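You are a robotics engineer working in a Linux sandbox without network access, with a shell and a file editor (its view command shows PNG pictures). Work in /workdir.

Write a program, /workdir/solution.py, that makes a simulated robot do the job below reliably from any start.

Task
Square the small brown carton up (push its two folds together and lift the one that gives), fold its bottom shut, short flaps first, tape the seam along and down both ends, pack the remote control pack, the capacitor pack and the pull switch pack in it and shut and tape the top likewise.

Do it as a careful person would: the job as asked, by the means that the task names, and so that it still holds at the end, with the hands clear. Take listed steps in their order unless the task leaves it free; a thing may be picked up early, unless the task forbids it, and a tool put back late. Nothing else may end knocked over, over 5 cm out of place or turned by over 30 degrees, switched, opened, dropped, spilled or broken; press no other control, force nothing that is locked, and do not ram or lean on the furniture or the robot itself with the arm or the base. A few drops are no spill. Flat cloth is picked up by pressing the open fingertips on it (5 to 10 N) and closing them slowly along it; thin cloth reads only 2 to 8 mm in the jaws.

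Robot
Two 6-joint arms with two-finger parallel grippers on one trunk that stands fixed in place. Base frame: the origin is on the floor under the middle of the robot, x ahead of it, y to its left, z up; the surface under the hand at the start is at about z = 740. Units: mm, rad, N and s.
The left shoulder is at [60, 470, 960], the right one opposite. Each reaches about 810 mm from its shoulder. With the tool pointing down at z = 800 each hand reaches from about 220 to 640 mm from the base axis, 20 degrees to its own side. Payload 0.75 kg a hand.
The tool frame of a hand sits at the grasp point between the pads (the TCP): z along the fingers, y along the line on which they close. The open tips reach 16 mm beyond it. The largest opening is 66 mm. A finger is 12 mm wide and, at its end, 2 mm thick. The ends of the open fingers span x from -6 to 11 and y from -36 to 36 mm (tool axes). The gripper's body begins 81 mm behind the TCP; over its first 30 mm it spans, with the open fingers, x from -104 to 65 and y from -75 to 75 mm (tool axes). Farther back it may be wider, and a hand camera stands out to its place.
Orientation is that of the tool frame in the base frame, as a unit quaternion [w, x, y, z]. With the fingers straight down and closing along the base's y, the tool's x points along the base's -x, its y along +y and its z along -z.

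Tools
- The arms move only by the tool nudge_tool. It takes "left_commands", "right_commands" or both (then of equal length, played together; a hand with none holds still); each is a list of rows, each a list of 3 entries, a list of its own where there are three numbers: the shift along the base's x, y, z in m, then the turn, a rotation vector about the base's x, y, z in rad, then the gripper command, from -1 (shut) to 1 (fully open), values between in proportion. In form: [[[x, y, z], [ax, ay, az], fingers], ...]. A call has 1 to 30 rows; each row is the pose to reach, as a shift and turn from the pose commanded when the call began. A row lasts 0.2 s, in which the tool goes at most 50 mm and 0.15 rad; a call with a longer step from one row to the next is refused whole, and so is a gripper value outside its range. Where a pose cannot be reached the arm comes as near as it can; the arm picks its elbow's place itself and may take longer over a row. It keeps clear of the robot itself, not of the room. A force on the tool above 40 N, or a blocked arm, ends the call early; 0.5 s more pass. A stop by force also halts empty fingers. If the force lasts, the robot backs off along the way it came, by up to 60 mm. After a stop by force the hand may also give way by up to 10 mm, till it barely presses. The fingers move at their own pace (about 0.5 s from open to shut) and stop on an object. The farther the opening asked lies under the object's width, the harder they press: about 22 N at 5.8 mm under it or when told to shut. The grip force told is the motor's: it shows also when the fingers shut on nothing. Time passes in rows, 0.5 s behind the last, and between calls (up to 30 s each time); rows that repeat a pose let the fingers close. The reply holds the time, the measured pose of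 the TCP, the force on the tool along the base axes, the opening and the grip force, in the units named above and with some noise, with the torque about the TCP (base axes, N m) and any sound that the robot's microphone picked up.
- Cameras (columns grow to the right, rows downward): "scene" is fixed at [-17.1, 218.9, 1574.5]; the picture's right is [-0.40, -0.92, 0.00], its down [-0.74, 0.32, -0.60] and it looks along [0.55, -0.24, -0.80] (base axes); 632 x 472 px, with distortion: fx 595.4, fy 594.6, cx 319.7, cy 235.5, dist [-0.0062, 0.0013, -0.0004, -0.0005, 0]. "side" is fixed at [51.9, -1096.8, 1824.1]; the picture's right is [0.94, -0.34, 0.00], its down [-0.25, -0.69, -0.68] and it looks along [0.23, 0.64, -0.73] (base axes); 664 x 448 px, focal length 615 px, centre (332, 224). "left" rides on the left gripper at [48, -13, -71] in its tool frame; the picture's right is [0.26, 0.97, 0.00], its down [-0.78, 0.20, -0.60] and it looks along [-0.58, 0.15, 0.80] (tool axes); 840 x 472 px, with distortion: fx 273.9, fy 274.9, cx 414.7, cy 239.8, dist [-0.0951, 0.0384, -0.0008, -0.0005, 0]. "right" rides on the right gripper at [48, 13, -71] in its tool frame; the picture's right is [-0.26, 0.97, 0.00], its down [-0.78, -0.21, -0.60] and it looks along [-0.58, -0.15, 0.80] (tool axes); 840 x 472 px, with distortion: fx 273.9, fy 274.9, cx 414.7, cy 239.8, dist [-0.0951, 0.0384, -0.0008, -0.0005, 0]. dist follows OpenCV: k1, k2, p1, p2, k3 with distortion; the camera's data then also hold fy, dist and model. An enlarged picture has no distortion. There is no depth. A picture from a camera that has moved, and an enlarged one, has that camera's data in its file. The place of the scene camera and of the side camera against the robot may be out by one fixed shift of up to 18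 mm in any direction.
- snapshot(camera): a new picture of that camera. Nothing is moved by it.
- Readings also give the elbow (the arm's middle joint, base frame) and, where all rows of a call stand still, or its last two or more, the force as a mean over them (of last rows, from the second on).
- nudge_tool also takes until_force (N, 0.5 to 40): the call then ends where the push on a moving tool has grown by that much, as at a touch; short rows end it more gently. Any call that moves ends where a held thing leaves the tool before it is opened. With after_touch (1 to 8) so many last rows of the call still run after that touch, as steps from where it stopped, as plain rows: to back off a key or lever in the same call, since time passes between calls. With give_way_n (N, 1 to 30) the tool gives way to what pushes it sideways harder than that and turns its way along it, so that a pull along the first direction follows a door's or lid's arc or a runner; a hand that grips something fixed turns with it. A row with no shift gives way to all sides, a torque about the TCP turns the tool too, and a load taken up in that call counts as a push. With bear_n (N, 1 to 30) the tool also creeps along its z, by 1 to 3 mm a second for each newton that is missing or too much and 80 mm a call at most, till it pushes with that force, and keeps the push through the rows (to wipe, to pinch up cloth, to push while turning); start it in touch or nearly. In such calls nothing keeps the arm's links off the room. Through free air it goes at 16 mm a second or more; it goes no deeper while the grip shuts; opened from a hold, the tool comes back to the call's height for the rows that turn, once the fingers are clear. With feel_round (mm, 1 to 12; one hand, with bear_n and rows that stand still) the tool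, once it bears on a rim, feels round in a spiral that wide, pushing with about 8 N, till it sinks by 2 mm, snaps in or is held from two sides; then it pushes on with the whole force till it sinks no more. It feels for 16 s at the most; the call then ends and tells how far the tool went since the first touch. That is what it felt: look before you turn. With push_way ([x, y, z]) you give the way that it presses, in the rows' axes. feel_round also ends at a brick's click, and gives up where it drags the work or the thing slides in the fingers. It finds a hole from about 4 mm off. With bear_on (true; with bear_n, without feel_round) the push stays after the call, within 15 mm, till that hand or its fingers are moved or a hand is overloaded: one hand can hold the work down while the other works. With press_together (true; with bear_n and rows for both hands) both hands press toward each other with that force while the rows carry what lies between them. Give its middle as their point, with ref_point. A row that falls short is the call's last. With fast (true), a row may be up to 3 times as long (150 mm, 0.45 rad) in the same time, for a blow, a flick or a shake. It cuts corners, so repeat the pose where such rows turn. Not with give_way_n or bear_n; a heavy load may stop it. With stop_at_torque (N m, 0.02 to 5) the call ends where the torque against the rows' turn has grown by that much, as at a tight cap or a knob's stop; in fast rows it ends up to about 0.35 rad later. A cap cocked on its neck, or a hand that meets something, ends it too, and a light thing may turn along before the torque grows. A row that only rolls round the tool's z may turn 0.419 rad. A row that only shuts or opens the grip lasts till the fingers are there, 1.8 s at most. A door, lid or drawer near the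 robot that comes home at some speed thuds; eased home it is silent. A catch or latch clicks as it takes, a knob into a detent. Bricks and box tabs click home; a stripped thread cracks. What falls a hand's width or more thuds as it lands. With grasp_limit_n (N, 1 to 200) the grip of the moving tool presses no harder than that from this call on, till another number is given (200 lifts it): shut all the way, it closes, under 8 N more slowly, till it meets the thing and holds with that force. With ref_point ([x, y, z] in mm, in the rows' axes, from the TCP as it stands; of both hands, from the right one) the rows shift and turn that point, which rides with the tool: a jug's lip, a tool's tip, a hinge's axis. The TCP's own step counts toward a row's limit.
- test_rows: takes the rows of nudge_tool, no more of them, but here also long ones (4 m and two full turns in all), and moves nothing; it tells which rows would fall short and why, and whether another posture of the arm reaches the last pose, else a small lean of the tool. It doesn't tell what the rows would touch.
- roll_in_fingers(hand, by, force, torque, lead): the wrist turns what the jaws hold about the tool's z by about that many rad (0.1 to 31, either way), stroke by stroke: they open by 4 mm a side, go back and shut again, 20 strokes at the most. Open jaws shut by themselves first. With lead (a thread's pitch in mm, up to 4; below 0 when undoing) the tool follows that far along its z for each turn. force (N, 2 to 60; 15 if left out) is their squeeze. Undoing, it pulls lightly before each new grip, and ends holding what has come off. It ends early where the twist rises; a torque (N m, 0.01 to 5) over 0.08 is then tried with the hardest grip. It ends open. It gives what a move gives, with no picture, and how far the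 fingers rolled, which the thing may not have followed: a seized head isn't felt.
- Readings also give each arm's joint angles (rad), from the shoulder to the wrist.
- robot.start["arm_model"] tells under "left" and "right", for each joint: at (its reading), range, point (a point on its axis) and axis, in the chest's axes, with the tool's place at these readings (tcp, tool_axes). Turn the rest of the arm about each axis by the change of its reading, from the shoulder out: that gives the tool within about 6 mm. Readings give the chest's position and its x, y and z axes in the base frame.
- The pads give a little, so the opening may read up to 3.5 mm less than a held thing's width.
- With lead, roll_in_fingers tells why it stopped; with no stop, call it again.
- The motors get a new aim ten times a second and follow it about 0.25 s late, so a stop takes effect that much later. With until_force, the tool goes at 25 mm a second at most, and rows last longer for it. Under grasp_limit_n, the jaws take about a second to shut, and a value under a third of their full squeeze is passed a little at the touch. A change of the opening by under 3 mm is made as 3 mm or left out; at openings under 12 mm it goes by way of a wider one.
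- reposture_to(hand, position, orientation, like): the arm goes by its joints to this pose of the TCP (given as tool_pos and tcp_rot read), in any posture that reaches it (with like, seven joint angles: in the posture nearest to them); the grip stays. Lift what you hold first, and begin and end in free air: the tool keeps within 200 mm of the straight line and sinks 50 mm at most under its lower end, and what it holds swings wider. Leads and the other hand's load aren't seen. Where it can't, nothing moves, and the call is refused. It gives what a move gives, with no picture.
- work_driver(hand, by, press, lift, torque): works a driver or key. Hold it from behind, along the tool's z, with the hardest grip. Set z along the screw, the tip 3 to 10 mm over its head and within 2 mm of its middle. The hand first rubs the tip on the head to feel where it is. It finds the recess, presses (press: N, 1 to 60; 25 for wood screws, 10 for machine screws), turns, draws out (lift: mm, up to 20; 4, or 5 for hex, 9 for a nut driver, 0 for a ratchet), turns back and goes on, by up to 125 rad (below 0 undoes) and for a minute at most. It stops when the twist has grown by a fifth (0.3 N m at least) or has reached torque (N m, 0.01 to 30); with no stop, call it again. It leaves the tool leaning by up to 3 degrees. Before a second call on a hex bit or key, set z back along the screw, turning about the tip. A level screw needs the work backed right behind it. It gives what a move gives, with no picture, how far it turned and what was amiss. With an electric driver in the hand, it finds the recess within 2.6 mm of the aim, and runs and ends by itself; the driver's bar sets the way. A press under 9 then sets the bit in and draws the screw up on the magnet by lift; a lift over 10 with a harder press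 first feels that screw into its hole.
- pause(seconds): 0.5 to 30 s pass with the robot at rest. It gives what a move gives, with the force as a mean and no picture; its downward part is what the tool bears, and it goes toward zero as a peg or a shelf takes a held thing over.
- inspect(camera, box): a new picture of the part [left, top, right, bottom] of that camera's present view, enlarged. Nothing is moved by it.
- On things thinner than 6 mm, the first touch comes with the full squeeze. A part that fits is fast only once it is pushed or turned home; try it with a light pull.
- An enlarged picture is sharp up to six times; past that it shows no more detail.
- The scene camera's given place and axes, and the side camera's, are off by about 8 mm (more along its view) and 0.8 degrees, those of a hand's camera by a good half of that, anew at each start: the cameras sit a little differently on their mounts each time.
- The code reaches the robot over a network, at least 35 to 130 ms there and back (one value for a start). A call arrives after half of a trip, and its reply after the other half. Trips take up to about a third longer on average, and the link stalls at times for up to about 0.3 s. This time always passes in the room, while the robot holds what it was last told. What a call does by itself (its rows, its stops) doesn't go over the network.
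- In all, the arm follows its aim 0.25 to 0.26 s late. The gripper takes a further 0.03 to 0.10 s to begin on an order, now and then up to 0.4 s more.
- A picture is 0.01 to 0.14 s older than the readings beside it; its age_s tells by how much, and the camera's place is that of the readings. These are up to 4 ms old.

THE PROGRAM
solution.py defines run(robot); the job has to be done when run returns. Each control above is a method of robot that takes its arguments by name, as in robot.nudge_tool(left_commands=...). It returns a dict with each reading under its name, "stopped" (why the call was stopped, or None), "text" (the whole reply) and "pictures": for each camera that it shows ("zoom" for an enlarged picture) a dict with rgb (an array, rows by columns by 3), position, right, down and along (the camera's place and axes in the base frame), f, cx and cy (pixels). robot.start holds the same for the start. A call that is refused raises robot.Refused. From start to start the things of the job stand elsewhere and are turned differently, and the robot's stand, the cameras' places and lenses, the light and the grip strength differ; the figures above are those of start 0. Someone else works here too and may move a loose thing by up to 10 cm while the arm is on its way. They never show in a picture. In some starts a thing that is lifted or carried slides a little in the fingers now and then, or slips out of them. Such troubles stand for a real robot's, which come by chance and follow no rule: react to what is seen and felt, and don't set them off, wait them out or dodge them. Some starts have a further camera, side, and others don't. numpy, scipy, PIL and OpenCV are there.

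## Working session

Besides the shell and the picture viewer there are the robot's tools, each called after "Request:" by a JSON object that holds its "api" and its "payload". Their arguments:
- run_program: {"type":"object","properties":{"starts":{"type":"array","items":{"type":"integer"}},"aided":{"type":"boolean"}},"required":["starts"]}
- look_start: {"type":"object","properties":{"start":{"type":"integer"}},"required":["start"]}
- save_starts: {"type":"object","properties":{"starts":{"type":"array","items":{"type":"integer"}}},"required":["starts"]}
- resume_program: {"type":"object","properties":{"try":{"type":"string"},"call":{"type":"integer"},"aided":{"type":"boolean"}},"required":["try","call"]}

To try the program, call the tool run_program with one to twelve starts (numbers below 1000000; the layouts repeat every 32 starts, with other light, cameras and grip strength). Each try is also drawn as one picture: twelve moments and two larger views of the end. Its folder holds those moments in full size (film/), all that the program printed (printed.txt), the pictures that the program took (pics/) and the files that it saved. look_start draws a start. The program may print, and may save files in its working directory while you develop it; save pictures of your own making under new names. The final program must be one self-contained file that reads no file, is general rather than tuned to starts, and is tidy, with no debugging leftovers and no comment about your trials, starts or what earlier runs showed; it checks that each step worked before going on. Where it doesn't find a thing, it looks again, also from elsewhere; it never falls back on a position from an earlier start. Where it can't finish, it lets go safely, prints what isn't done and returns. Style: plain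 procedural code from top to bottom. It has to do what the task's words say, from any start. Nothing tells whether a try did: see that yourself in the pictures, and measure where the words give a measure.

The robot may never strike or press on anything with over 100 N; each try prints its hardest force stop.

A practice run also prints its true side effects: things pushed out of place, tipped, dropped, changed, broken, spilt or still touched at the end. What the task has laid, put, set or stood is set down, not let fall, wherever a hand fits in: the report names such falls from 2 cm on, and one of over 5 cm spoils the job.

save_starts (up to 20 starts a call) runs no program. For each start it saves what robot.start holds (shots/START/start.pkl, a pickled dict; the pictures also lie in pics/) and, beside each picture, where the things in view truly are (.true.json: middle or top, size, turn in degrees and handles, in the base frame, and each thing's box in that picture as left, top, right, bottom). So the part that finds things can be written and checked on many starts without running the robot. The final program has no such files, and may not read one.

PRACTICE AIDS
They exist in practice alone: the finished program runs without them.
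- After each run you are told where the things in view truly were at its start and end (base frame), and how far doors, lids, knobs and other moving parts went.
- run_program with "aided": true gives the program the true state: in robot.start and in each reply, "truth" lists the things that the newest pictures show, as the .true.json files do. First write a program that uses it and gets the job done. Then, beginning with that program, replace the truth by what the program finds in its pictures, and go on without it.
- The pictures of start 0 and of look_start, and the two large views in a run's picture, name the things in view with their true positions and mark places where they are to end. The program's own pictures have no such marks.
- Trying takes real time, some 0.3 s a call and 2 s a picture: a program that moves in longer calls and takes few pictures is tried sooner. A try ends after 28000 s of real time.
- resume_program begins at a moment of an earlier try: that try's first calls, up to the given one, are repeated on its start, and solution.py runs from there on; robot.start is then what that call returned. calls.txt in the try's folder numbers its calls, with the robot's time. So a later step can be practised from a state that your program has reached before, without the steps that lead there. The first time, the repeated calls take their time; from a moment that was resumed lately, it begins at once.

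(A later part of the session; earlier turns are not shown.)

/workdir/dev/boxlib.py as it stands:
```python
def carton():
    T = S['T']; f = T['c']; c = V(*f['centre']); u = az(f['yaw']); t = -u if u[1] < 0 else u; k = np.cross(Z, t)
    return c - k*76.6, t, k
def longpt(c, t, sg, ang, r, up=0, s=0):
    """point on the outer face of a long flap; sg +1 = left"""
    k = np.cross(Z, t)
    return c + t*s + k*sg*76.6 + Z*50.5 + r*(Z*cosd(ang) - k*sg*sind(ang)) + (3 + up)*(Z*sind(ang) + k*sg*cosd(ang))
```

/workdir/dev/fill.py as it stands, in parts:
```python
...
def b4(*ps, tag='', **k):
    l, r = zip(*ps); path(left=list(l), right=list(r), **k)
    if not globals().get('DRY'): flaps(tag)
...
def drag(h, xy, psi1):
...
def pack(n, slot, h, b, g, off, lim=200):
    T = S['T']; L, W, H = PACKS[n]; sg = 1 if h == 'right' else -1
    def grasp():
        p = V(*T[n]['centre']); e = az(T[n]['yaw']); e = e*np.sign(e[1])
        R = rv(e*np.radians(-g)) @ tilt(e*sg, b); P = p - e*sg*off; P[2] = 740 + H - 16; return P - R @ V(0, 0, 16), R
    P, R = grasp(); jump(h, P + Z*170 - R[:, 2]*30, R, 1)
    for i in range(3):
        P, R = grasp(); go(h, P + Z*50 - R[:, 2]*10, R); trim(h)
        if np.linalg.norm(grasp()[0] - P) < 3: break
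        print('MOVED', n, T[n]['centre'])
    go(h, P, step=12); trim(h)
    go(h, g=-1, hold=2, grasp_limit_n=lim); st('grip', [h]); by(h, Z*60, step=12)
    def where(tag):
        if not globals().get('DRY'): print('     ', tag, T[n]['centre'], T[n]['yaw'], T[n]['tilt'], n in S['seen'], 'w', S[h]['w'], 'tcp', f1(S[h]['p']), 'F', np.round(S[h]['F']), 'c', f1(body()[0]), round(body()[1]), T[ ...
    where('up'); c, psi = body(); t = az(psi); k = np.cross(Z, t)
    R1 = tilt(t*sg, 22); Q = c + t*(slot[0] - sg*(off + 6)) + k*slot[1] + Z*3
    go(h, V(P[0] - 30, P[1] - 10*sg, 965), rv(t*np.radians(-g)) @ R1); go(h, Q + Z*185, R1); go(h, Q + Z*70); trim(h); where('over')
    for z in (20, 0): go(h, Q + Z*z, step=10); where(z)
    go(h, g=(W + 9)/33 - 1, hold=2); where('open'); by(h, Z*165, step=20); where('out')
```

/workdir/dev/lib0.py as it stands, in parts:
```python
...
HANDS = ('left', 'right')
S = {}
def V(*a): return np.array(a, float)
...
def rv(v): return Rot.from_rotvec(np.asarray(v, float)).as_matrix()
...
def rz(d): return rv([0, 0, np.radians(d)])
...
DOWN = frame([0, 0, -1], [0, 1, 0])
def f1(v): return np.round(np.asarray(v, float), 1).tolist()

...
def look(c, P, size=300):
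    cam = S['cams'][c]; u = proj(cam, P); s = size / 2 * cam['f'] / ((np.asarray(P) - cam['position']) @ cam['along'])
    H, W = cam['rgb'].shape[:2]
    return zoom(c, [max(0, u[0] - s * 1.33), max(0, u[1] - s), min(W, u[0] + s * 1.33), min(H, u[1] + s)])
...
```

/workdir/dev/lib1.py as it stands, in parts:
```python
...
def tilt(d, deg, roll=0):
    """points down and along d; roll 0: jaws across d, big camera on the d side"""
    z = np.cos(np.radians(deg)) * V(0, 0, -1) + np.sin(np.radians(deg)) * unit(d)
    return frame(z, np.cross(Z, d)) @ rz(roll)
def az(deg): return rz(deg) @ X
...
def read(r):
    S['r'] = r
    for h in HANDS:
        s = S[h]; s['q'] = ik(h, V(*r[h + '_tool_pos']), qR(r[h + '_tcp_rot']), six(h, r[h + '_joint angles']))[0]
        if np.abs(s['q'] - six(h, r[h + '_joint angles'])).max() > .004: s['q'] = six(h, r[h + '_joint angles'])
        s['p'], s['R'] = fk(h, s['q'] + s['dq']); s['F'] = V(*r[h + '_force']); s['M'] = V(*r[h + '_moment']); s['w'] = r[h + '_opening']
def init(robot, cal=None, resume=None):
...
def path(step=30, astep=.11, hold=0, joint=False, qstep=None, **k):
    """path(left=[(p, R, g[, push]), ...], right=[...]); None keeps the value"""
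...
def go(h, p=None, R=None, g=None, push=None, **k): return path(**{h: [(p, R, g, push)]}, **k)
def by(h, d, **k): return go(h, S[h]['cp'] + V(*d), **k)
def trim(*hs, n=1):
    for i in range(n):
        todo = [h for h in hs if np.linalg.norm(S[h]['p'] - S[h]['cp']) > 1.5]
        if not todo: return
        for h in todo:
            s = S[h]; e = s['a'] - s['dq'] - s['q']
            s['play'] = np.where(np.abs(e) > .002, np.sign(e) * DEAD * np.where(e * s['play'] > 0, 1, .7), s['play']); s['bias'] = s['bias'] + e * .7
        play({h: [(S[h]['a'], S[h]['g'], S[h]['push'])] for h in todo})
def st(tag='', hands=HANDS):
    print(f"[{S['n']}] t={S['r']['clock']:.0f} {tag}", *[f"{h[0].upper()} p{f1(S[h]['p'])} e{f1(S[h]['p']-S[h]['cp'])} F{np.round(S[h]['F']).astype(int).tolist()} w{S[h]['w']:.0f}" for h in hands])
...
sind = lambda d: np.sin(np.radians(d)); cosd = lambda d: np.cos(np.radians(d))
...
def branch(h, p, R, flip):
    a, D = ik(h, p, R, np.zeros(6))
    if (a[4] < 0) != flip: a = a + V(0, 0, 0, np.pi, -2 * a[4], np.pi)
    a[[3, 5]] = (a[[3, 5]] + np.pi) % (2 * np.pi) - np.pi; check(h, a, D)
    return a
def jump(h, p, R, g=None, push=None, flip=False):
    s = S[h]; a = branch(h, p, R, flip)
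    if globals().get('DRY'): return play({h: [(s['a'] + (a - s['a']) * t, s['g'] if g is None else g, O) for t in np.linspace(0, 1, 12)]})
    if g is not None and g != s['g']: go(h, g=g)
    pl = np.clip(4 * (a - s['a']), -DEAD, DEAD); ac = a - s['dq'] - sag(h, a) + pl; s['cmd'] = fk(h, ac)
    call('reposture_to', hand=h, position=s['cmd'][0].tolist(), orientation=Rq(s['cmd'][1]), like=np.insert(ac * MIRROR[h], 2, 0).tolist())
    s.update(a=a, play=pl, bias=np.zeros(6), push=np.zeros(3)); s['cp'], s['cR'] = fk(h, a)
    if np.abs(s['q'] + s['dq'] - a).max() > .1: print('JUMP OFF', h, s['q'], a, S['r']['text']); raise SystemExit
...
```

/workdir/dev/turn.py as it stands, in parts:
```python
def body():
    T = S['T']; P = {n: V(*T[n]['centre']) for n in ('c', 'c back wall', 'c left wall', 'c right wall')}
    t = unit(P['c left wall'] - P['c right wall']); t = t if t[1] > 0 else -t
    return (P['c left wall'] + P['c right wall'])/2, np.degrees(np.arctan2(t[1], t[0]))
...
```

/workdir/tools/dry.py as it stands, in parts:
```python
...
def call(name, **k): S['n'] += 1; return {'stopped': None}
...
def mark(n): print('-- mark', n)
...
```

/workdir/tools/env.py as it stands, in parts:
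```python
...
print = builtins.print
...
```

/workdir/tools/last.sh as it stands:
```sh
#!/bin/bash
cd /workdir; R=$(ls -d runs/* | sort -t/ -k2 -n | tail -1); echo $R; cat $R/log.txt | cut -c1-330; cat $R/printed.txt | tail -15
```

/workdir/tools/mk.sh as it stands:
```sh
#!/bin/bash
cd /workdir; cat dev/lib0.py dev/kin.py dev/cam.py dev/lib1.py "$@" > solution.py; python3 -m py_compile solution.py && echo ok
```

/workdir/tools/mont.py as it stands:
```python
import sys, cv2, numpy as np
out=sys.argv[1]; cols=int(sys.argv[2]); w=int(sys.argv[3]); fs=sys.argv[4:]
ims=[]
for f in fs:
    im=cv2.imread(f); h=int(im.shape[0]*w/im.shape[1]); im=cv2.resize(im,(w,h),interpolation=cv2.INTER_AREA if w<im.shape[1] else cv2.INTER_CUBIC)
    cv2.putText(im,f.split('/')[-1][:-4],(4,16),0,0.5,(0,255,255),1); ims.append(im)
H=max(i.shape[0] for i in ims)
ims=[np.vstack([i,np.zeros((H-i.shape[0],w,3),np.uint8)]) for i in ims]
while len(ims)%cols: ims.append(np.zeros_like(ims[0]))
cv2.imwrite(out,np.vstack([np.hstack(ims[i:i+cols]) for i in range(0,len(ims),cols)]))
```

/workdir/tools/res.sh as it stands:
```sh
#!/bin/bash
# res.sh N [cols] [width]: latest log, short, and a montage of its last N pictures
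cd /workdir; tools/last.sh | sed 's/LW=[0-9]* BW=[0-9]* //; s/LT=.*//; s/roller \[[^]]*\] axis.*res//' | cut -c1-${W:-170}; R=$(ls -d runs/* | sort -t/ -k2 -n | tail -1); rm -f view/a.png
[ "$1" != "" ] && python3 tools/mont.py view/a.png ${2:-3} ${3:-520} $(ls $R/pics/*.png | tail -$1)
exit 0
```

Request:
{"api": "resume_program", "payload": {"try": "055_start24", "call": 167, "aided": true}}

```text
start 24: the program ran to its end; ended at 491 s after 79 calls; force stops 0; side effects: switch pack broken; picture: runs/057_start24/film.png
truly, at the start (base frame, mm): small brown carton middle [378.0, 115.0, 742.0], turned -90.0 degrees; remote control pack middle [573.0, -40.0, 755.0], turned -91.0 degrees; small brown carton inside top [333.0, 115.0, 818.0], turned -90.0 degrees; capacitor pack middle [573.0, -215.0, 759.0], turned -88.0 degrees; pull switch pack middle [483.0, -225.0, 757.0], turned -91.0 degrees; small brown carton left bottom flap middle [293.0, 150.0, 748.0], turned to 0.0 degrees (shut 90.0, open 0.0); small brown carton left wall middle [378.0, 150.0, 748.0], turned to 2.0 degrees (shut 90.0, open 0.0); small brown carton front bottom flap middle [289.0, 115.0, 742.0], turned to 0.0 degrees (shut 90.0, open 0.0); small brown carton back bottom flap middle [289.0, -35.0, 751.0], turned to 0.0 degrees (shut 90.0, open 0.0); small brown carton right bottom flap middle [293.0, -70.0, 744.0], turned to -0.0 degrees (shut 90.0, open 0.0); small brown carton back wall middle [378.0, -35.0, 751.0], turned to 178.0 degrees (shut 90.0, open 0.0); small brown carton left top flap middle [463.0, 150.0, 748.0], turned to 0.0 degrees (shut 90.0, open 0.0); small brown carton right wall middle [378.0, -70.0, 744.0], turned to 2.0 degrees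 (shut 90.0, open 0.0); small brown carton front top flap middle [467.0, 115.0, 742.0], turned to 0.0 degrees (shut 90.0, open 0.0); small brown carton back top flap middle [467.0, -35.0, 751.0], turned to 0.0 degrees (shut 90.0, open 0.0); small brown carton right top flap middle [463.0, -70.0, 744.0], turned to -0.0 degrees (shut 90.0, open 0.0)
truly, at the end (base frame, mm): small brown carton middle [389.0, -35.0, 792.0], turned -136.0 degrees; remote control pack middle [381.0, 7.0, 762.0], turned -146.0 degrees; capacitor pack middle [591.0, -142.0, 759.0], turned -89.0 degrees; pull switch pack middle [298.0, 15.0, 764.0], turned -137.0 degrees; small brown carton left top flap middle [418.0, 99.0, 877.0], turned to -1.1 degrees (shut 90.0, open 0.0); small brown carton left wall middle [417.0, 99.0, 792.0], turned to 90.6 degrees (shut 90.0, open 0.0); small brown carton back top flap middle [258.0, 104.0, 853.0], turned to -75.6 degrees (shut 90.0, open 0.0); small brown carton front top flap middle [415.0, -62.0, 851.0], turned to -77.3 degrees (shut 90.0, open 0.0); small brown carton back wall middle [284.0, 77.0, 792.0], turned to 89.4 degrees (shut 90.0, open 0.0); small brown carton left bottom flap middle [389.0, 73.0, 745.0], turned to 89.7 degrees (shut 90.0, open 0.0); small brown carton right top flap middle [256.0, -57.0, 877.0], turned to -1.4 degrees (shut 90.0, open 0.0); small brown carton back bottom flap middle [311.0, 50.0, 742.0], turned to 90.0 degrees (shut 90.0, open 0.0); small brown carton front bottom flap middle [363.0, -7.0, 742.0], turned to 90.0 degrees (shut 90.0, open 0.0); small brown carton right wall middle [256.0, -56.0, 792.0], turned to 90.6 degrees (shut 90.0, open 0.0); small brown carton right bottom flap middle [284.0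, -30.0, 745.0], turned to 89.7 degrees (shut 90.0, open 0.0); red tape gun middle [411.0, 361.0, 769.0], turned 8.0 degrees
truly, parts that move: small brown carton left bottom flap turns from 90 (shut) to 0 (open) degrees: 0 at the start, 0 to 89.7 on the way, 89.7 at the end; small brown carton left wall turns from 90 (shut) to 0 (open) degrees: 2 at the start, 2 to 90.6 on the way, 90.6 at the end; small brown carton front bottom flap turns from 90 (shut) to 0 (open) degrees: 0 at the start, 0 to 90 on the way, 90 at the end; small brown carton back bottom flap turns from 90 (shut) to 0 (open) degrees: 0 at the start, 0 to 90 on the way, 90 at the end; small brown carton right bottom flap turns from 90 (shut) to 0 (open) degrees: -0 at the start, -0 to 89.7 on the way, 89.7 at the end; small brown carton back wall turns from 90 (shut) to 0 (open) degrees: 178 at the start, 89.4 to 178 on the way, 89.4 at the end; small brown carton left top flap turns from 90 (shut) to 0 (open) degrees: 0 at the start, -1.1 to 0 on the way, -1.1 at the end; small brown carton right wall turns from 90 (shut) to 0 (open) degrees: 2 at the start, 2 to 90.6 on the way, 90.6 at the end
```

```bash
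cd /workdir; W=170 tools/res.sh 1 1 700
```

```text
runs/057_start24
   dragged [339.5, 43.0, 792.0] 91 tilt 90 ['-0', '-0', '1', '1'] l e[ 2. -4. -1.] F[ 1. -0. -3.] r e[-2.  0.  2.] F[ 0.  1. -2.]
   in [339.5, 43.0, 793.0] 91 tilt 90 ['-0', '-0', '1', '-2'] l e[-0. -0. -0.] F[1. 0. 4.] r e[-1. -0.  2.] F[1. 1. 3.]
   45 [335.0, 48.5, 792.0] 95 tilt 90 ['-0', '-0', '-36', '-33'] l e[9. 3. 3.] F[ 9. -5.  6.] r e[-13.  10.   2.] F[-13.  -7.   6.]
   90 [334.5, 48.5, 792.0] 94 tilt 90 ['-0', '-0', '-96', '-94'] l e[5. 1. 0.] F[ 3. -4.  8.] r e[-11.  11.   0.] F[-6. -2.  7.]
   120 [334.5, 47.5, 792.0] 94 tilt 90 ['-0', '-0', '-130', '-128'] l e[ 1.  3. -2.] F[-3.  3.  7.] r e[-3. -1. -6.] F[4. 1. 5.]
   off [334.5, 47.5, 792.0] 94 tilt 90 ['-0', '-0', '-78', '-76'] l e[-2. -0. -1.] F[ 1. -1. -4.] r e[ 0.  1. -4.] F[ 0.  1. -3.]
MARK a call 189
[197] t=411 grip R p[569.6, -83.0, 766.6] e[0.2, -0.1, -0.9] F[10, 6, 1] w50
      up [568.0, -41.0, 806.0] -91.0 1 True w 49.8 tcp [566.9, -83.9, 818.1] F [ 0.  1. -4.] c [334.5, 47.5, 792.0] 94 90
      over [361.0, 73.0, 839.0] -87.0 17 True w 49.4 tcp [365.3, 32.6, 861.1] F [ 2.  2. -3.] c [334.5, 47.5, 792.0] 94 90
      20 [361.0, 71.0, 793.0] -88.0 16 True w 49.4 tcp [365.0, 31.1, 814.9] F [1. 2. 2.] c [335.0, 46.5, 792.0] 94 90
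      0 [361.0, 72.0, 777.0] -87.0 14 True w 49.0 tcp [365.7, 31.8, 796.5] F [1. 1. 2.] c [337.0, 46.5, 792.0] 95 90
      open [361.0, 70.0, 762.0] -87.0 0 True w 59.3 tcp [365.9, 30.8, 794.8] F [1. 0. 2.] c [343.0, 45.0, 792.0] 97 90
      out [361.0, 70.0, 762.0] -87.0 0 True w 59.3 tcp [366.9, 32.0, 955.5] F [ 0.  1. -3.] c [343.0, 45.0, 792.0] 97 90
[213] t=435 grip R p[573.8, -233.3, 776.3] e[2.2, -0.2, -0.4] F[0, -1, 1] w0
      up [591.0, -142.0, 759.0] -89.0 0 True w 0.0 tcp [573.3, -232.6, 833.2] F [-0. -0. -3.] c [343.0, 45.0, 792.0] 97 90
      over [591.0, -142.0, 759.0] -89.0 0 True w 0.0 tcp [306.7, 82.4, 865.3] F [-1.  0.  1.] c [343.0, 45.0, 792.0] 97 90
      20 [591.0, -142.0, 759.0] -89.0 0 True w 0.0 tcp [306.5, 81.6, 815.5] F [1. 2. 1.] c [343.0, 45.0, 792.0] 97 90
      0 [591.0, -142.0, 759.0] -89.0 0 True w 0.0 tcp [307.2, 81.7, 793.7] F [1. 1. 2.] c [343.0, 45.0, 792.0] 97 90
      open [591.0, -142.0, 759.0] -89.0 0 True w 60.8 tcp [307.4, 81.6, 793.0] F [ 1. -2.  3.] c [327.0, 42.0, 792.0] 97 90
      out [591.0, -142.0, 759.0] -89.0 0 True w 61.2 tcp [307.4, 81.7, 954.1] F [-0.  0. -2.] c [326.0, 41.0, 792.0] 97 90
   TEXT ['heard: crack']
[228] t=459 grip R p[486.5, -208.8, 774.5] e[3.2, 2.2, 1.6] F[-6, -3, 1] w38
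      up [483.0, -225.0, 816.0] -92.0 0 True w 38.4 tcp [484.6, -209.4, 832.1] F [-0. -0. -5.] c [326.0, 41.0, 792.0] 97 90
      over [294.0, 1.0, 849.0] -84.0 0 True w 38.4 tcp [295.1, 16.3, 865.3] F [1. 2. 3.] c [326.0, 41.0, 792.0] 97 90
      20 [297.0, -2.0, 799.0] -85.0 0 True w 38.4 tcp [297.6, 14.5, 817.2] F [1. 1. 2.] c [323.0, 38.0, 792.0] 98 90
      0 [298.0, -3.0, 779.0] -85.0 0 True w 38.4 tcp [298.3, 13.0, 796.4] F [1. 2. 2.] c [321.0, 36.0, 792.0] 98 90
      open [297.0, -1.0, 764.0] -85.0 4 True w 55.1 tcp [298.4, 12.8, 795.6] F [-1.  0.  2.] c [315.0, 32.5, 792.0] 96 90
      out [296.0, -2.0, 764.0] -85.0 4 True w 55.5 tcp [298.0, 13.1, 957.6] F [ 0. -0. -5.] c [314.5, 31.5, 792.0] 95 90
MARK b call 239
   dragged [336.5, 21.5, 792.0] 44 tilt 90 ['-1', '-1', '-77', '-76'] l e[ 0.  1. -2.] F[-0. -0. -3.] r e[-2.  1.  0.] F[1. 2. 0.]
MARK c call 246
```

View /workdir/view/a.png

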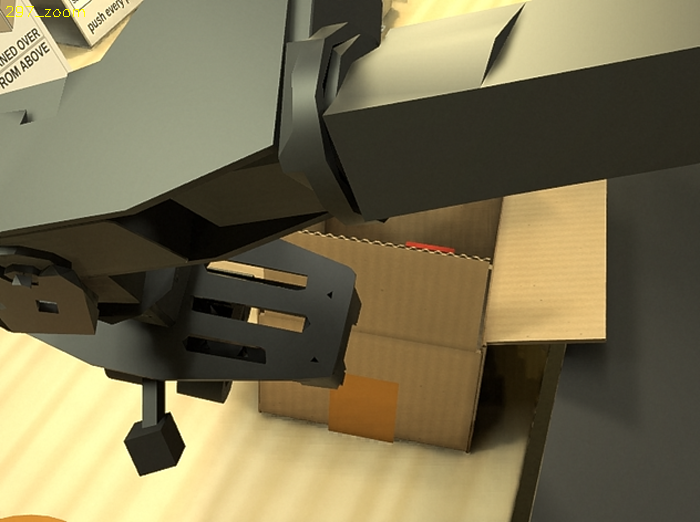

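```bash
cd /workdir
python3 - <<'E'
s=open('/workdir/dev/fill.py').read()
a=s.index("    P, R = grasp(); jump(h"); b=s.index("    def where(tag)")
s=s[:a]+'''    P, R = grasp(); jump(h, P + Z*170 - R[:, 2]*30, R, 1)
    for i in range(3):
        P, R = grasp(); print('  a', T[n]['centre'], n in S['seen']); go(h, P + Z*50 - R[:, 2]*10, R, 1); trim(h); print('  b', T[n]['centre'], n in S['seen'])
        if np.linalg.norm(grasp()[0] - P) > 3: continue
        go(h, P, step=12); print('  c', T[n]['centre'], n in S['seen']); trim(h)
        go(h, g=-1, hold=2, grasp_limit_n=lim); st('grip', [h]); by(h, Z*60, step=12)
        if S[h]['w'] > 30 or globals().get('DRY'): break
'''+s[b:]
s=s.replace("R1 = tilt(t*sg, 22); Q","R1 = rv(t*np.radians(12*np.sign(slot[1]))) @ tilt(t*sg, 22); Q").replace("rv(t*np.radians(-g)) @ R1); go","rv(t*np.radians(-g)) @ tilt(t*sg, 22)); go").replace("(W + 9)/33","(W + 7)/33")
s+='''
def shorts2(wait=12):
    c, psi = body(); t = az(psi)
    def tip(sg, ang, r, up=0):
        P = c + t*sg*110 + Z*47.5 + r*(Z*cosd(ang) - t*sg*sind(ang)) + (3 + up)*(Z*sind(ang) + t*sg*cosd(ang))
        R = tilt(-t*sg, 15, -90); P = P - R[:, 0]*12; R = rv(np.cross(R[:, 0], Z)*np.radians(-7)) @ R
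        return (P - R @ V(0, 0, 16), R, -1)
    two = lambda *a: [tip(sg, *a) for sg in (1, -1)]
    for h, p in zip(HANDS, two(0, 115, 30)): jump(h, *p)
    b4(two(0, 45, 22), tag='at'); trim('left', 'right')
    b4(*[two(a, 42) for a in np.linspace(0, 150, 11)], step=12, tag='in')
    call('pause', seconds=wait)
    b4(*[two(a, 42) for a in np.linspace(148, 60, 5)], two(60, 45, 100), step=15, tag='out')
def longs2(a0=0, wait=8):
    c, psi = body(); t = az(psi); k = np.cross(Z, t)
    def tip(sg, ang, r=55, up=0, F=0):
        more = np.interp(ang, [-45, 0], [14, 0]); R = tilt(-k, 30 + more, 180) if sg > 0 else tilt(rz(55) @ t, 38 + more, 180); a = max(ang, -35)
        P = longpt(c, t, sg, a, r, up + 2*(sg < 0)) + longpt(c, t, sg, ang, 76) - longpt(c, t, sg, a, 76)
        return (P - R @ V(0, 0, 16), R, -1, -F*(k*sg*cosd(a) + Z*sind(a)))
    two = lambda *a, **k: [tip(sg, *a, **k) for sg in (1, -1)]
    for h, p in zip(HANDS, two(a0, 55, 25)): jump(h, p[0] + Z*70, p[1], -1)
    b4(two(a0, 55, 25), tag='at'); trim('left', 'right')
    if a0 < 0:
        b4(*[two(a, F=F) for a, F in ((a0, 0), (-65, 3), (-50, 4), (-35, 4))], step=7, tag='raise')
        b4(*[two(a, F=F) for a, F in ((-20, 5), (0, 5))], step=7, tag='up')
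    b4(*[two(a, F=F) for a, F in ((0, 5*(a0 < 0)), (5, 6), (15, 9), (30, 9))], step=5, tag='30')
    b4(*[two(a, F=F) for a, F in ((45, 8), (60, 8), (75, 8), (90, 9))], step=6, tag='90')
    call('pause', seconds=wait)
    b4(*[two(a) for a in (70, 50, 30)], step=10, tag='off')
    path(left=[(S['left']['cp'] + V(0, 60, 70),)], right=[(S['right']['cp'] + V(0, -30, 70),)])
'''
open('/workdir/dev/fill.py','w').write(s)
E
cat > dev/e36.py <<'E'
def run(robot):
    init(robot, resume='/workdir/runs/057_start24/a.pkl'); T = S['T']; S['box'] = None
    go('left', V(330, 340, 980))
    pack('remote control pack', (25, -32), 'right', 30, 12, 35, 14)
    pack('capacitor pack', (60, 33), 'right', 22, 8, 12, 10)
    pack('pull switch pack', (-37, 33), 'right', 22, 0, -20, 10)
    go('right', V(330, -300, 980)); look('side', V(340, 40, 820), 400)
    drag('left', (335, 25), 42); mark('a')
    shorts2(); mark('b'); longs2(-77); mark('c'); look('side', V(340, 40, 820), 400)
E
L="dev/gunlib.py dev/boxlib.py dev/steps.py dev/turn.py dev/fill.py"; python3 tools/dry.py $L dev/e36.py 2>&1 | tail -17 | cut -c1-200; tools/mk.sh $L dev/e36.py
```

```text
-- mark a
L59 n12 gap 262 | l tab 192 D 500..550 J4 -1>-16 J5 62..83 J6 2>14 
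L59 n12 gap 173 | r tab 208 D 385..428 J4 25>-1 J5 56..78 J6 -81>-62 
L5 n3 gap 168 | l tab 161 D 527..542 J4 -16>-17 J5 71..79 J6 15>17 | r tab 161 D 406..419 J4 -1>-1 J5 44..52 J6 -62>-62 
L5 n12 gap 34 | l tab 81 D 506..525 J4 -17>-18 J5 58..71 J6 16>16 | r tab 81 D 415..455 J4 -0>1 J5 35..46 J6 -63>-66 
L5 n16 gap 35 | l tab 82 D 506..546 J4 -18>-16 J5 58..81 J6 16>12 | r tab 82 D 433..455 J4 1>-0 J5 35..56 J6 -66>-63 
-- mark b
L71 n12 gap 46 | l tab 155 D 243..546 J4 -16>81 J5 17..81 J6 12>82 
L71 n12 gap 152 | r tab 132 D 443..458 J4 -0>63 J5 56..56 J6 -63>72 
L5 n3 gap 332 | l tab 85 stand -8 D 226..235 J4 101>132 J5 17..23 J6 61>28 | r tab 62 D 453..455 J4 66>70 J5 52..54 J6 69>62 
L5 n13 gap 231 | l tab 89 stand -4 D 231..293 J4 130>64 J5 14..22 J6 30>102 | r tab 65 D 448..452 J4 70>62 J5 49..52 J6 62>77 
L5 n6 gap 159 | l tab 156 D 302..362 J4 52>17 J5 15..28 J6 114>151 | r tab 138 D 454..472 J4 59>43 J5 48..49 J6 80>100 
L5 n7 gap 103 | l tab 163 D 362..386 J4 17>15 J5 28..29 J6 151>153 | r tab 161 D 471..472 J4 43>42 J5 46..49 J6 100>102 
L5 n12 gap 41 | l tab 117 D 389..403 J4 15>18 J5 23..28 J6 154>152 | r tab 116 D 466..471 J4 43>46 J5 39..46 J6 102>99 
L5 n6 gap 46 | l tab 127 D 386..403 J4 17>15 J5 24..28 J6 153>153 | r tab 125 D 467..471 J4 45>42 J5 40..46 J6 100>102 
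L80 n4 gap 121 | l tab 181 D 367..379 J4 13>8 J5 30..38 J6 157>165 | r tab 179 D 470..472 J4 41>38 J5 48..55 J6 103>107 
-- mark c
ok
```

```bash
cd /workdir; L="dev/gunlib.py dev/boxlib.py dev/steps.py dev/turn.py"; cat > /tmp/t.py <<'E'
def run(robot):
    init(robot, resume='/workdir/runs/057_start24/c.pkl'); S['box'] = None; S['right']['a'] = branch('right', V(330,-200,980), DOWN, False); longs2(-77)
E
for v in "tilt(-k, 30 + more, 90)" "tilt(-k, 30 + more, -90)" "tilt(rz(-30) @ -k, 32 + more, 150)" "tilt(rz(-35) @ -k, 35 + more, 180)" "tilt(rz(-35) @ -k, 35 + more, -90)"; do echo "== $v"; sed "s/tilt(-k, 30 + more, 180)/$v/" dev/fill.py > /tmp/f.py; python3 tools/dry.py $L /tmp/f.py /tmp/t.py 2>&1 | sed -n '3,7p' | cut -d'|' -f1,2; done
```

```text
== tilt(-k, 30 + more, 90)
L5 n3 gap 330 | l tab 92 stand 4 D 235..243 J4 95>124 J5 20..24 J6 -27>-58 
L5 n13 gap 230 | l tab 96 stand 8 D 239..299 J4 123>64 J5 16..23 J6 -56>9 
L5 n6 gap 145 | l tab 157 D 309..368 J4 54>19 J5 17..29 J6 20>56 
L5 n7 gap 92 | l tab 164 D 368..391 J4 19>18 J5 29..30 J6 56>59 
L5 n12 gap 33 | l tab 118 D 394..408 J4 18>20 J5 24..29 J6 59>58 
== tilt(-k, 30 + more, -90)
L5 n3 gap 330 | l tab 92 stand 4 D 235..243 J4 95>124 J5 20..24 J6 153>122 
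L5 n13 gap 230 | l tab 96 stand 8 D 239..299 J4 123>64 J5 16..23 J6 124>189 
L5 n6 gap 148 | l tab 157 D 309..368 J4 54>19 J5 17..29 J6 200>236 
L5 n7 gap 92 | l tab 164 D 368..391 J4 19>18 J5 29..30 J6 236>239 
L5 n12 gap 33 | l tab 118 D 394..408 J4 18>20 J5 24..29 J6 239>238 
== tilt(rz(-30) @ -k, 32 + more, 150)
L5 n3 gap 330 | l tab 83 stand -6 D 224..232 J4 -116>-142 J5 17..25 J6 -78>-51 
L5 n13 gap 231 | l tab 86 stand -3 D 229..292 J4 -139>-76 J5 15..24 J6 -53>-118 
L5 n6 gap 157 | l tab 153 D 302..361 J4 -64>-24 J5 16..27 J6 -130>-170 
L5 n7 gap 102 | l tab 161 D 361..386 J4 -24>-24 J5 27..28 J6 -170>-170 
L5 n12 gap 45 | l tab 114 D 389..404 J4 -25>-30 J5 24..28 J6 -170>-163 
== tilt(rz(-35) @ -k, 35 + more, 180)
L5 n3 gap 327 | l tab 71 stand 22 D 223..229 J4 -114>-134 J5 25..32 J6 -43>-21 
L5 n13 gap 227 | l tab 75 stand 25 D 228..289 J4 -132>-88 J5 21..31 J6 -23>-71 
L5 n6 gap 156 | l tab 147 D 298..355 J4 -79>-37 J5 21..27 J6 -80>-123 
L5 n7 gap 101 | l tab 161 D 355..380 J4 -37>-36 J5 27..28 J6 -123>-123 
L5 n12 gap 41 | l tab 115 D 383..399 J4 -36>-43 J5 24..28 J6 -123>-115 
== tilt(rz(-35) @ -k, 35 + more, -90)
L5 n3 gap 325 | l tab 87 D 223..229 J4 -114>-134 J5 25..32 J6 47>69 
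L5 n13 gap 225 | l tab 90 D 228..289 J4 -132>-88 J5 21..31 J6 67>19 
L5 n6 gap 140 | l tab 155 D 298..355 J4 -79>-37 J5 21..27 J6 10>-33 
L5 n7 gap 86 | l tab 162 D 355..380 J4 -37>-36 J5 27..28 J6 -33>-33 
L5 n12 gap 34 | l tab 116 D 383..399 J4 -36>-43 J5 24..28 J6 -33>-25 
```

```bash
cd /workdir; L="dev/gunlib.py dev/boxlib.py dev/steps.py dev/turn.py"; for v in "tilt(rz(-45) @ -k, 42 + more, 180)" "tilt(rz(-45) @ -k, 42 + more, 0)" "tilt(rz(-45) @ -k, 42 + more, -90)"; do echo "== $v"; sed "s/tilt(-k, 30 + more, 180)/$v/" dev/fill.py > /tmp/f.py; python3 tools/dry.py $L /tmp/f.py /tmp/t.py 2>&1 | sed -n '3,7p' | cut -d'|' -f1,2; done
```

```text
== tilt(rz(-45) @ -k, 42 + more, 180)
L5 n3 gap 326 | l tab 52 stand 55 D 229..231 J4 -108>-120 J5 41..46 J6 -34>-18 
L5 n13 gap 227 | l tab 55 D 234..288 J4 -119>-95 J5 36..45 J6 -20>-51 
L5 n6 gap 159 | l tab 128 D 296..347 J4 -90>-60 J5 32..34 J6 -56>-89 
L5 n7 gap 104 | l tab 157 D 347..373 J4 -60>-59 J5 32..33 J6 -89>-91 
L5 n12 gap 46 | l tab 111 D 376..394 J4 -59>-66 J5 30..33 J6 -90>-82 
== tilt(rz(-45) @ -k, 42 + more, 0)
L5 n3 gap 324 | l tab 83 stand 58 D 229..231 J4 -108>-120 J5 41..46 J6 146>162 
L5 n13 gap 225 | l tab 86 D 234..288 J4 -119>-95 J5 36..45 J6 160>129 
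L5 n6 gap 155 | l tab 154 D 296..347 J4 -90>-60 J5 32..34 J6 124>91 
L5 n7 gap 101 | l tab 161 D 347..373 J4 -60>-59 J5 32..33 J6 91>89 
L5 n12 gap 44 | l tab 115 D 376..394 J4 -59>-66 J5 30..33 J6 90>98 
== tilt(rz(-45) @ -k, 42 + more, -90)
L5 n3 gap 324 | l tab 72 D 229..231 J4 -108>-120 J5 41..46 J6 56>72 
L5 n13 gap 225 | l tab 76 D 234..288 J4 -119>-95 J5 36..45 J6 70>39 
L5 n6 gap 147 | l tab 145 D 296..347 J4 -90>-60 J5 32..34 J6 34>1 
L5 n7 gap 93 | l tab 160 D 347..373 J4 -60>-59 J5 32..33 J6 1>-1 
L5 n12 gap 41 | l tab 114 D 376..394 J4 -59>-66 J5 30..33 J6 -0>8 
```

```bash
cd /workdir; sed -i "s/tilt(-k, 30 + more, 180)/tilt(rz(-45) @ -k, 42 + more, 0)/" dev/fill.py; L="dev/gunlib.py dev/boxlib.py dev/steps.py dev/turn.py dev/fill.py"; tools/mk.sh $L dev/e36.py
```

```text
ok
```

Request:
{"api": "resume_program", "payload": {"try": "057_start24", "call": 189, "aided": true}}

```text
start 24: the program ran to its end; ended at 570 s after 92 calls; force stops 3, the hardest at 42 N; side effects: none; picture: runs/058_start24/film.png
truly, at the start (base frame, mm): small brown carton middle [378.0, 115.0, 742.0], turned -90.0 degrees; remote control pack middle [573.0, -40.0, 755.0], turned -91.0 degrees; small brown carton inside top [333.0, 115.0, 818.0], turned -90.0 degrees; capacitor pack middle [573.0, -215.0, 759.0], turned -88.0 degrees; pull switch pack middle [483.0, -225.0, 757.0], turned -91.0 degrees; small brown carton left bottom flap middle [293.0, 150.0, 748.0], turned to 0.0 degrees (shut 90.0, open 0.0); small brown carton left wall middle [378.0, 150.0, 748.0], turned to 2.0 degrees (shut 90.0, open 0.0); small brown carton front bottom flap middle [289.0, 115.0, 742.0], turned to 0.0 degrees (shut 90.0, open 0.0); small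 brown carton back bottom flap middle [289.0, -35.0, 751.0], turned to 0.0 degrees (shut 90.0, open 0.0); small brown carton right bottom flap middle [293.0, -70.0, 744.0], turned to -0.0 degrees (shut 90.0, open 0.0); small brown carton back wall middle [378.0, -35.0, 751.0], turned to 178.0 degrees (shut 90.0, open 0.0); small brown carton left top flap middle [463.0, 150.0, 748.0], turned to 0.0 degrees (shut 90.0, open 0.0); small brown carton right wall middle [378.0, -70.0, 744.0], turned to 2.0 degrees (shut 90.0, open 0.0); small brown carton front top flap middle [467.0, 115.0, 742.0], turned to 0.0 degrees (shut 90.0, open 0.0); small brown carton back top flap middle [467.0, -35.0, 751.0], turned to 0.0 degrees (shut 90.0, open 0.0); small brown carton right top flap middle [463.0, -70.0, 744.0], turned to -0.0 degrees (shut 90.0, open 0.0)
truly, at the end (base frame, mm): small brown carton middle [395.0, -77.0, 792.0], turned -122.0 degrees; remote control pack middle [371.0, -35.0, 762.0], turned -127.0 degrees; small brown carton inside top [330.0, -36.0, 748.0], turned -122.0 degrees; capacitor pack middle [333.0, 31.0, 766.0], turned -122.0 degrees; pull switch pack middle [280.0, -40.0, 764.0], turned -123.0 degrees; small brown carton front top flap middle [405.0, -83.0, 879.0], turned to -17.6 degrees (shut 90.0, open 0.0); small brown carton back top flap middle [256.0, 13.0, 879.0], turned to -17.4 degrees (shut 90.0, open 0.0); small brown carton left top flap middle [389.0, 58.0, 877.0], turned to 2.8 degrees (shut 90.0, open 0.0); small brown carton right top flap middle [291.0, -99.0, 850.0], turned to 74.3 degrees (shut 90.0, open 0.0); small brown carton back wall middle [266.0, 6.0, 792.0], turned to 89.5 degrees (shut 90.0, open 0.0); small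 brown carton right wall middle [271.0, -130.0, 792.0], turned to 90.5 degrees (shut 90.0, open 0.0); small brown carton left wall middle [390.0, 60.0, 792.0], turned to 90.5 degrees (shut 90.0, open 0.0); small brown carton front bottom flap middle [363.0, -56.0, 742.0], turned to 90.0 degrees (shut 90.0, open 0.0); small brown carton right bottom flap middle [292.0, -98.0, 745.0], turned to 89.7 degrees (shut 90.0, open 0.0); small brown carton back bottom flap middle [298.0, -14.0, 742.0], turned to 90.0 degrees (shut 90.0, open 0.0); small brown carton left bottom flap middle [369.0, 28.0, 745.0], turned to 89.7 degrees (shut 90.0, open 0.0)
truly, parts that move: small brown carton left bottom flap turns from 90 (shut) to 0 (open) degrees: 0 at the start, 0 to 89.7 on the way, 89.7 at the end; small brown carton left wall turns from 90 (shut) to 0 (open) degrees: 2 at the start, 2 to 90.6 on the way, 90.5 at the end; small brown carton front bottom flap turns from 90 (shut) to 0 (open) degrees: 0 at the start, 0 to 90 on the way, 90 at the end; small brown carton back bottom flap turns from 90 (shut) to 0 (open) degrees: 0 at the start, 0 to 90 on the way, 90 at the end; small brown carton right bottom flap turns from 90 (shut) to 0 (open) degrees: -0 at the start, -0 to 89.7 on the way, 89.7 at the end; small brown carton back wall turns from 90 (shut) to 0 (open) degrees: 178 at the start, 89.4 to 178 on the way, 89.5 at the end; small brown carton left top flap turns from 90 (shut) to 0 (open) degrees: 0 at the start, -0.6 to 5.7 on the way, 2.8 at the end; small brown carton right wall turns from 90 (shut) to 0 (open) degrees: 2 at the start, 2 to 90.6 on the way, 90.5 at the end
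```

```bash
cd /workdir; W=150 tools/res.sh 2 2 500
```

```text
runs/058_start24
  a [573.0, -40.0, 755.0] True
  b [573.0, -40.0, 755.0] True
  c [573.0, -40.0, 755.0] True
[197] t=411 grip R p[569.1, -82.0, 765.7] e[-0.3, 0.9, -1.8] F[7, 5, 0] w52
      up [574.0, -43.0, 798.0] -100.0 18 True w 51.3 tcp [567.5, -82.9, 819.8] F [ 6.  4. -4.] c [334.5, 47.5, 792.0] 94 90
      over [370.0, 70.0, 832.0] -97.0 26 True w 51.3 tcp [366.0, 33.3, 859.8] F [ 3.  4. -2.] c [334.5, 47.5, 792.0] 94 90
      20 [372.0, 69.0, 789.0] -97.0 25 True w 51.3 tcp [367.4, 31.7, 816.3] F [0. 1. 2.] c [334.5, 47.5, 792.0] 94 90
      0 [368.0, 71.0, 776.0] -89.0 12 True w 50.5 tcp [368.8, 30.8, 795.4] F [2. 2. 2.] c [334.5, 47.5, 792.0] 94 90
      open [369.0, 69.0, 762.0] -90.0 0 True w 56.6 tcp [368.6, 30.7, 794.9] F [ 0. -1.  2.] c [339.0, 46.5, 792.0] 96 90
      out [369.0, 69.0, 762.0] -90.0 0 True w 56.6 tcp [370.5, 30.8, 956.4] F [ 0. -1. -3.] c [339.0, 46.5, 792.0] 96 90
  a [573.0, -215.0, 759.0] True
  b [573.0, -215.0, 759.0] True
  c [591.0, -142.0, 759.0] True
[213] t=439 grip R p[572.2, -232.1, 775.4] e[0.6, 1.0, -1.3] F[-3, 0, 2] w0
  a [591.0, -142.0, 759.0] True
  b [591.0, -142.0, 759.0] True
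  c [591.0, -142.0, 759.0] True
[219] t=447 grip R p[588.5, -160.6, 773.3] e[-0.8, -0.5, -3.4] F[6, 2, 0] w54
      up [587.0, -141.0, 813.0] -90.0 1 True w 53.6 tcp [586.7, -159.5, 827.4] F [ 0.  1. -6.] c [339.0, 46.5, 792.0] 96 90
      over [295.0, 102.0, 849.0] -86.0 20 True w 53.6 tcp [302.2, 85.3, 863.5] F [ -6. -10.  -1.] c [339.0, 46.5, 792.0] 96 90
      20 [299.0, 99.0, 797.0] -87.0 20 True w 53.6 tcp [305.9, 82.4, 812.0] F [1. 0. 2.] c [338.0, 46.5, 792.0] 96 90
      0 [299.0, 99.0, 779.0] -86.0 20 True w 53.6 tcp [305.7, 82.0, 794.3] F [1. 1. 1.] c [337.0, 46.5, 792.0] 96 90
      open [296.0, 99.0, 766.0] -84.0 0 True w 59.3 tcp [306.2, 82.3, 792.7] F [3. 4. 3.] c [334.0, 45.5, 792.0] 95 90
      out [295.0, 98.0, 766.0] -84.0 0 True w 59.3 tcp [305.8, 84.1, 959.6] F [ -6. -10.  -3.] c [333.0, 45.5, 792.0] 95 90
  a [483.0, -225.0, 757.0] True
  b [483.0, -225.0, 757.0] True
  c [483.0, -225.0, 757.0] True
[235] t=474 grip R p[486.3, -208.8, 774.0] e[3.0, 2.2, 1.1] F[-1, 0, 1] w45
      up [483.0, -225.0, 815.0] -92.0 1 True w 44.8 tcp [484.3, -209.4, 830.9] F [ 1. -0. -5.] c [333.0, 45.5, 792.0] 95 90
      over [299.0, 4.0, 848.0] -85.0 12 True w 44.8 tcp [303.4, 20.2, 864.1] F [ 4.  6. -1.] c [333.0, 45.5, 792.0] 95 90
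      20 [300.0, 3.0, 802.0] -86.0 12 True w 44.8 tcp [304.0, 19.8, 818.3] F [1. 2. 3.] c [332.5, 43.5, 792.0] 95 90
      0 [298.0, 3.0, 780.0] -86.0 12 True w 44.8 tcp [302.6, 19.1, 795.8] F [0. 1. 2.] c [332.0, 42.0, 792.0] 96 90
      open [292.0, 4.0, 764.0] -86.0 5 True w 52.8 tcp [302.6, 19.1, 795.4] F [-1. -0.  3.] c [329.5, 41.5, 792.0] 94 90
      out [291.0, 3.0, 764.0] -86.0 5 True w 52.8 tcp [303.4, 19.8, 957.5] F [ 0.  0. -4.] c [328.5, 39.5, 792.0] 94 90
   dragged [337.5, 20.0, 792.0] 44 tilt 90 ['-1', '-1', '-78', '-76'] l e[ 2. -0. -0.] F[ 2.  0. -4.] r e[-2. -3.  0.] F[ 3.  2. -0.]
MARK a call 254
   at [337.5, 20.0, 792.0] 44 tilt 90 ['-1', '-1', '-78', '-76'] l e[-0. -1.  3.] F[ 1. -0.  3.] r e[-0. -1.  0.] F[0. 1. 3.]
   in [317.5, 1.0, 792.0] 42 tilt 90 ['6', '124', '-77', '-76'] l e[ 9.  2. 16.] F[-0.  4. 20.] r e[2. 3. 3.] F[ 5.  8. -0.]
   out [307.5, -8.5, 792.0] 42 tilt 90 ['3', '74', '-77', '-76'] l e[ 1. -0. -1.] F[-0. -0. -4.] r e[ 1.  1. -1.] F[3. 6. 0.]
MARK b call 263
   at [307.5, -8.5, 792.0] 42 tilt 90 ['3', '74', '-77', '-76'] l e[-0.  1.  2.] F[0. 2. 3.] r e[-1. -1.  1.] F[1. 1. 2.]
   raise [310.5, -11.5, 793.0] 42 tilt 91 ['3', '74', '-23', '-27'] l e[ 3. -1.  0.] F[-0.  1. -6.] r e[-2.  4. -1.] F[ 2. -1. -5.]
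   up [308.0, -8.0, 792.0] 43 tilt 90 ['3', '74', '3', '2'] l e[ 3.  0. -1.] F[-5.  8.  1.] r e[ 3. -0. -2.] F[ 3. -5. -4.]
   TEXT ['stopped in row 7 (left hand): the force on the tool passed its limit at 42 N (the readings are from after the stop); the commanded pose is n
   30 [317.5, -21.0, 792.0] 51 tilt 90 ['3', '74', '3', '2'] l e[-0.  0. -0.] F[-0.  0. -1.] r e[-0. -0.  0.] F[-2. -3. -1.]
   TEXT ['stopped in row 8 (left hand): the force on the tool passed its limit at 40 N (the readings are from after the stop); the commanded pose is n
   90 [321.0, -25.0, 792.0] 53 tilt 90 ['3', '74', '3', '2'] l e[-0. -0.  0.] F[-1.  2.  1.] r e[-0. -0.  0.] F[-2. -3. -0.]
   TEXT ['stopped in row 7 (left hand): the force on the tool passed its limit at 41 N (the readings are from after the stop); the commanded pose is n
   off [331.0, -35.0, 792.0] 58 tilt 90 ['3', '74', '2', '2'] l e[-0. -1.  1.] F[-2.  1.  0.] r e[ 0. -0. -0.] F[ 0.  0. -1.]
MARK c call 280
```

View /workdir/view/a.png

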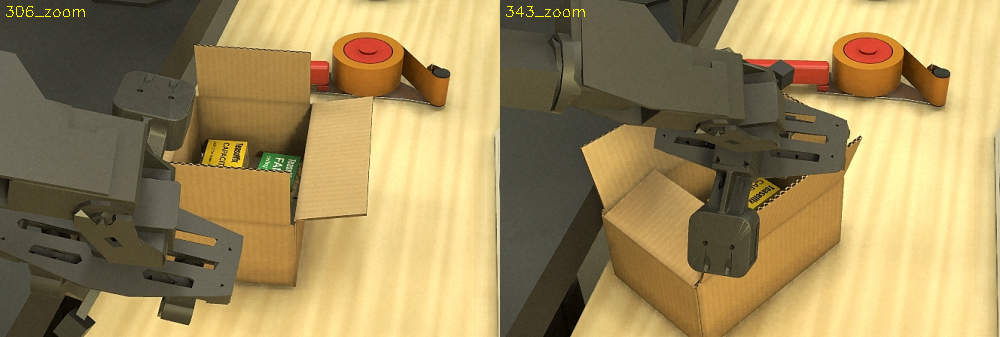

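```bash
cd /workdir
cat > dev/e37.py <<'E'
def run(robot):
    init(robot, resume='/workdir/runs/058_start24/a.pkl'); T = S['T']; S['box'] = None
    c, psi = body(); t = az(psi); k = np.cross(Z, t); K = np.column_stack([t, k, Z])
    def tip(sg, ang, r, up=0, F=0):
        n = Z*sind(ang) + t*sg*cosd(ang); P = c + t*sg*110 + Z*47.5 + r*(Z*cosd(ang) - t*sg*sind(ang)) + (3 + up)*n
        R = tilt(-t*sg, 15, -90); P = P - R[:, 0]*12; R = rv(np.cross(R[:, 0], Z)*np.radians(-7)) @ R
        return (P - R @ V(0, 0, 16), R, -1, -F*n)
    two = lambda *a: [tip(sg, *a) for sg in (1, -1)]
    def b(*ps, **kw):
        l, r = zip(*ps); path(left=list(l), right=list(r), **kw); c2 = body()[0]
        print(f1((c2 - c) @ K), [T['c %s top' % n]['now'] for n in ('left', 'right')], *[f"{h[0]} {np.round((S[h]['p'] + S[h]['R'] @ V(0, 0, 16) - c2) @ K)} F{np.round(S[h]['F'] @ K)}" for h in HANDS])
    for h, p in zip(HANDS, two(0, 115, 30)): jump(h, *p)
    b(two(0, 58, 22)); trim('left', 'right')
    for a, r, F in ((0, 58, 0), (5, 58, 2), (10, 58, 4), (20, 57, 4), (30, 55, 4), (45, 52, 4), (60, 48, 4), (80, 45, 4)): b(two(a, r, 0, F), step=5)
    look('side', c + Z*50, 300)
E
L="dev/gunlib.py dev/boxlib.py dev/steps.py dev/turn.py dev/fill.py"; tools/mk.sh $L dev/e37.py
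```

```text
ok
```

Request:
{"api": "resume_program", "payload": {"try": "058_start24", "call": 254, "aided": true}}

```text
start 24: the program ran to its end; ended at 527 s after 15 calls; force stops 0; side effects: spares carton left top is still touched; spares carton right top is still touched; picture: runs/059_start24/film.png
truly, at the start (base frame, mm): small brown carton middle [378.0, 115.0, 742.0], turned -90.0 degrees; remote control pack middle [573.0, -40.0, 755.0], turned -91.0 degrees; small brown carton inside top [333.0, 115.0, 818.0], turned -90.0 degrees; capacitor pack middle [573.0, -215.0, 759.0], turned -88.0 degrees; pull switch pack middle [483.0, -225.0, 757.0], turned -91.0 degrees; small brown carton left bottom flap middle [293.0, 150.0, 748.0], turned to 0.0 degrees (shut 90.0, open 0.0); small brown carton left wall middle [378.0, 150.0, 748.0], turned to 2.0 degrees (shut 90.0, open 0.0); small brown carton front bottom flap middle [289.0, 115.0, 742.0], turned to 0.0 degrees (shut 90.0, open 0.0); small brown carton back bottom flap middle [289.0, -35.0, 751.0], turned to 0.0 degrees (shut 90.0, open 0.0); small brown carton right bottom flap middle [293.0, -70.0, 744.0], turned to -0.0 degrees (shut 90.0, open 0.0); small brown carton back wall middle [378.0, -35.0, 751.0], turned to 178.0 degrees (shut 90.0, open 0.0); small brown carton left top flap middle [463.0, 150.0, 748.0], turned to 0.0 degrees (shut 90.0, open 0.0); small brown carton right wall middle [378.0, -70.0, 744.0], turned to 2.0 degrees (shut 90.0, open 0.0); small brown carton front top flap middle [467.0, 115.0, 742.0], turned to 0.0 degrees (shut 90.0, open 0.0); small brown carton back top flap middle [467.0, -35.0, 751.0], turned to 0.0 degrees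 (shut 90.0, open 0.0); small brown carton right top flap middle [463.0, -70.0, 744.0], turned to -0.0 degrees (shut 90.0, open 0.0)
truly, at the end (base frame, mm): small brown carton middle [390.0, -35.0, 792.0], turned -136.0 degrees; remote control pack middle [376.0, 11.0, 762.0], turned -141.0 degrees; small brown carton inside top [337.0, 20.0, 748.0], turned -136.0 degrees; capacitor pack middle [355.0, 85.0, 766.0], turned -135.0 degrees; pull switch pack middle [286.0, 27.0, 764.0], turned -136.0 degrees; small brown carton left top flap middle [390.0, 73.0, 845.0], turned to 81.4 degrees (shut 90.0, open 0.0); small brown carton right top flap middle [284.0, -31.0, 847.0], turned to 78.5 degrees (shut 90.0, open 0.0); small brown carton left wall middle [418.0, 99.0, 792.0], turned to 90.6 degrees (shut 90.0, open 0.0); small brown carton right wall middle [257.0, -57.0, 792.0], turned to 90.6 degrees (shut 90.0, open 0.0); small brown carton back wall middle [285.0, 77.0, 792.0], turned to 89.4 degrees (shut 90.0, open 0.0); small brown carton left bottom flap middle [390.0, 73.0, 745.0], turned to 89.7 degrees (shut 90.0, open 0.0); small brown carton back top flap middle [259.0, 103.0, 852.0], turned to -75.8 degrees (shut 90.0, open 0.0); small brown carton right bottom flap middle [285.0, -31.0, 745.0], turned to 89.7 degrees (shut 90.0, open 0.0); small brown carton front top flap middle [416.0, -61.0, 851.0], turned to -77.5 degrees (shut 90.0, open 0.0); small brown carton front bottom flap middle [364.0, -7.0, 742.0], turned to 90.0 degrees (shut 90.0, open 0.0); small brown carton back bottom flap middle [311.0, 49.0, 742.0], turned to 90.0 degrees (shut 90.0, open 0.0)
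truly, parts that move: small brown carton left bottom flap turns from 90 (shut) to 0 (open) degrees: 0 at the start, 0 to 89.7 on the way, 89.7 at the end; small brown carton left wall turns from 90 (shut) to 0 (open) degrees: 2 at the start, 2 to 90.6 on the way, 90.6 at the end; small brown carton front bottom flap turns from 90 (shut) to 0 (open) degrees: 0 at the start, 0 to 90 on the way, 90 at the end; small brown carton back bottom flap turns from 90 (shut) to 0 (open) degrees: 0 at the start, 0 to 90 on the way, 90 at the end; small brown carton right bottom flap turns from 90 (shut) to 0 (open) degrees: -0 at the start, -0 to 89.7 on the way, 89.7 at the end; small brown carton back wall turns from 90 (shut) to 0 (open) degrees: 178 at the start, 89.4 to 178 on the way, 89.4 at the end; small brown carton left top flap turns from 90 (shut) to 0 (open) degrees: 0 at the start, -0.6 to 81.4 on the way, 81.4 at the end; small brown carton right wall turns from 90 (shut) to 0 (open) degrees: 2 at the start, 2 to 90.6 on the way, 90.6 at the end
```

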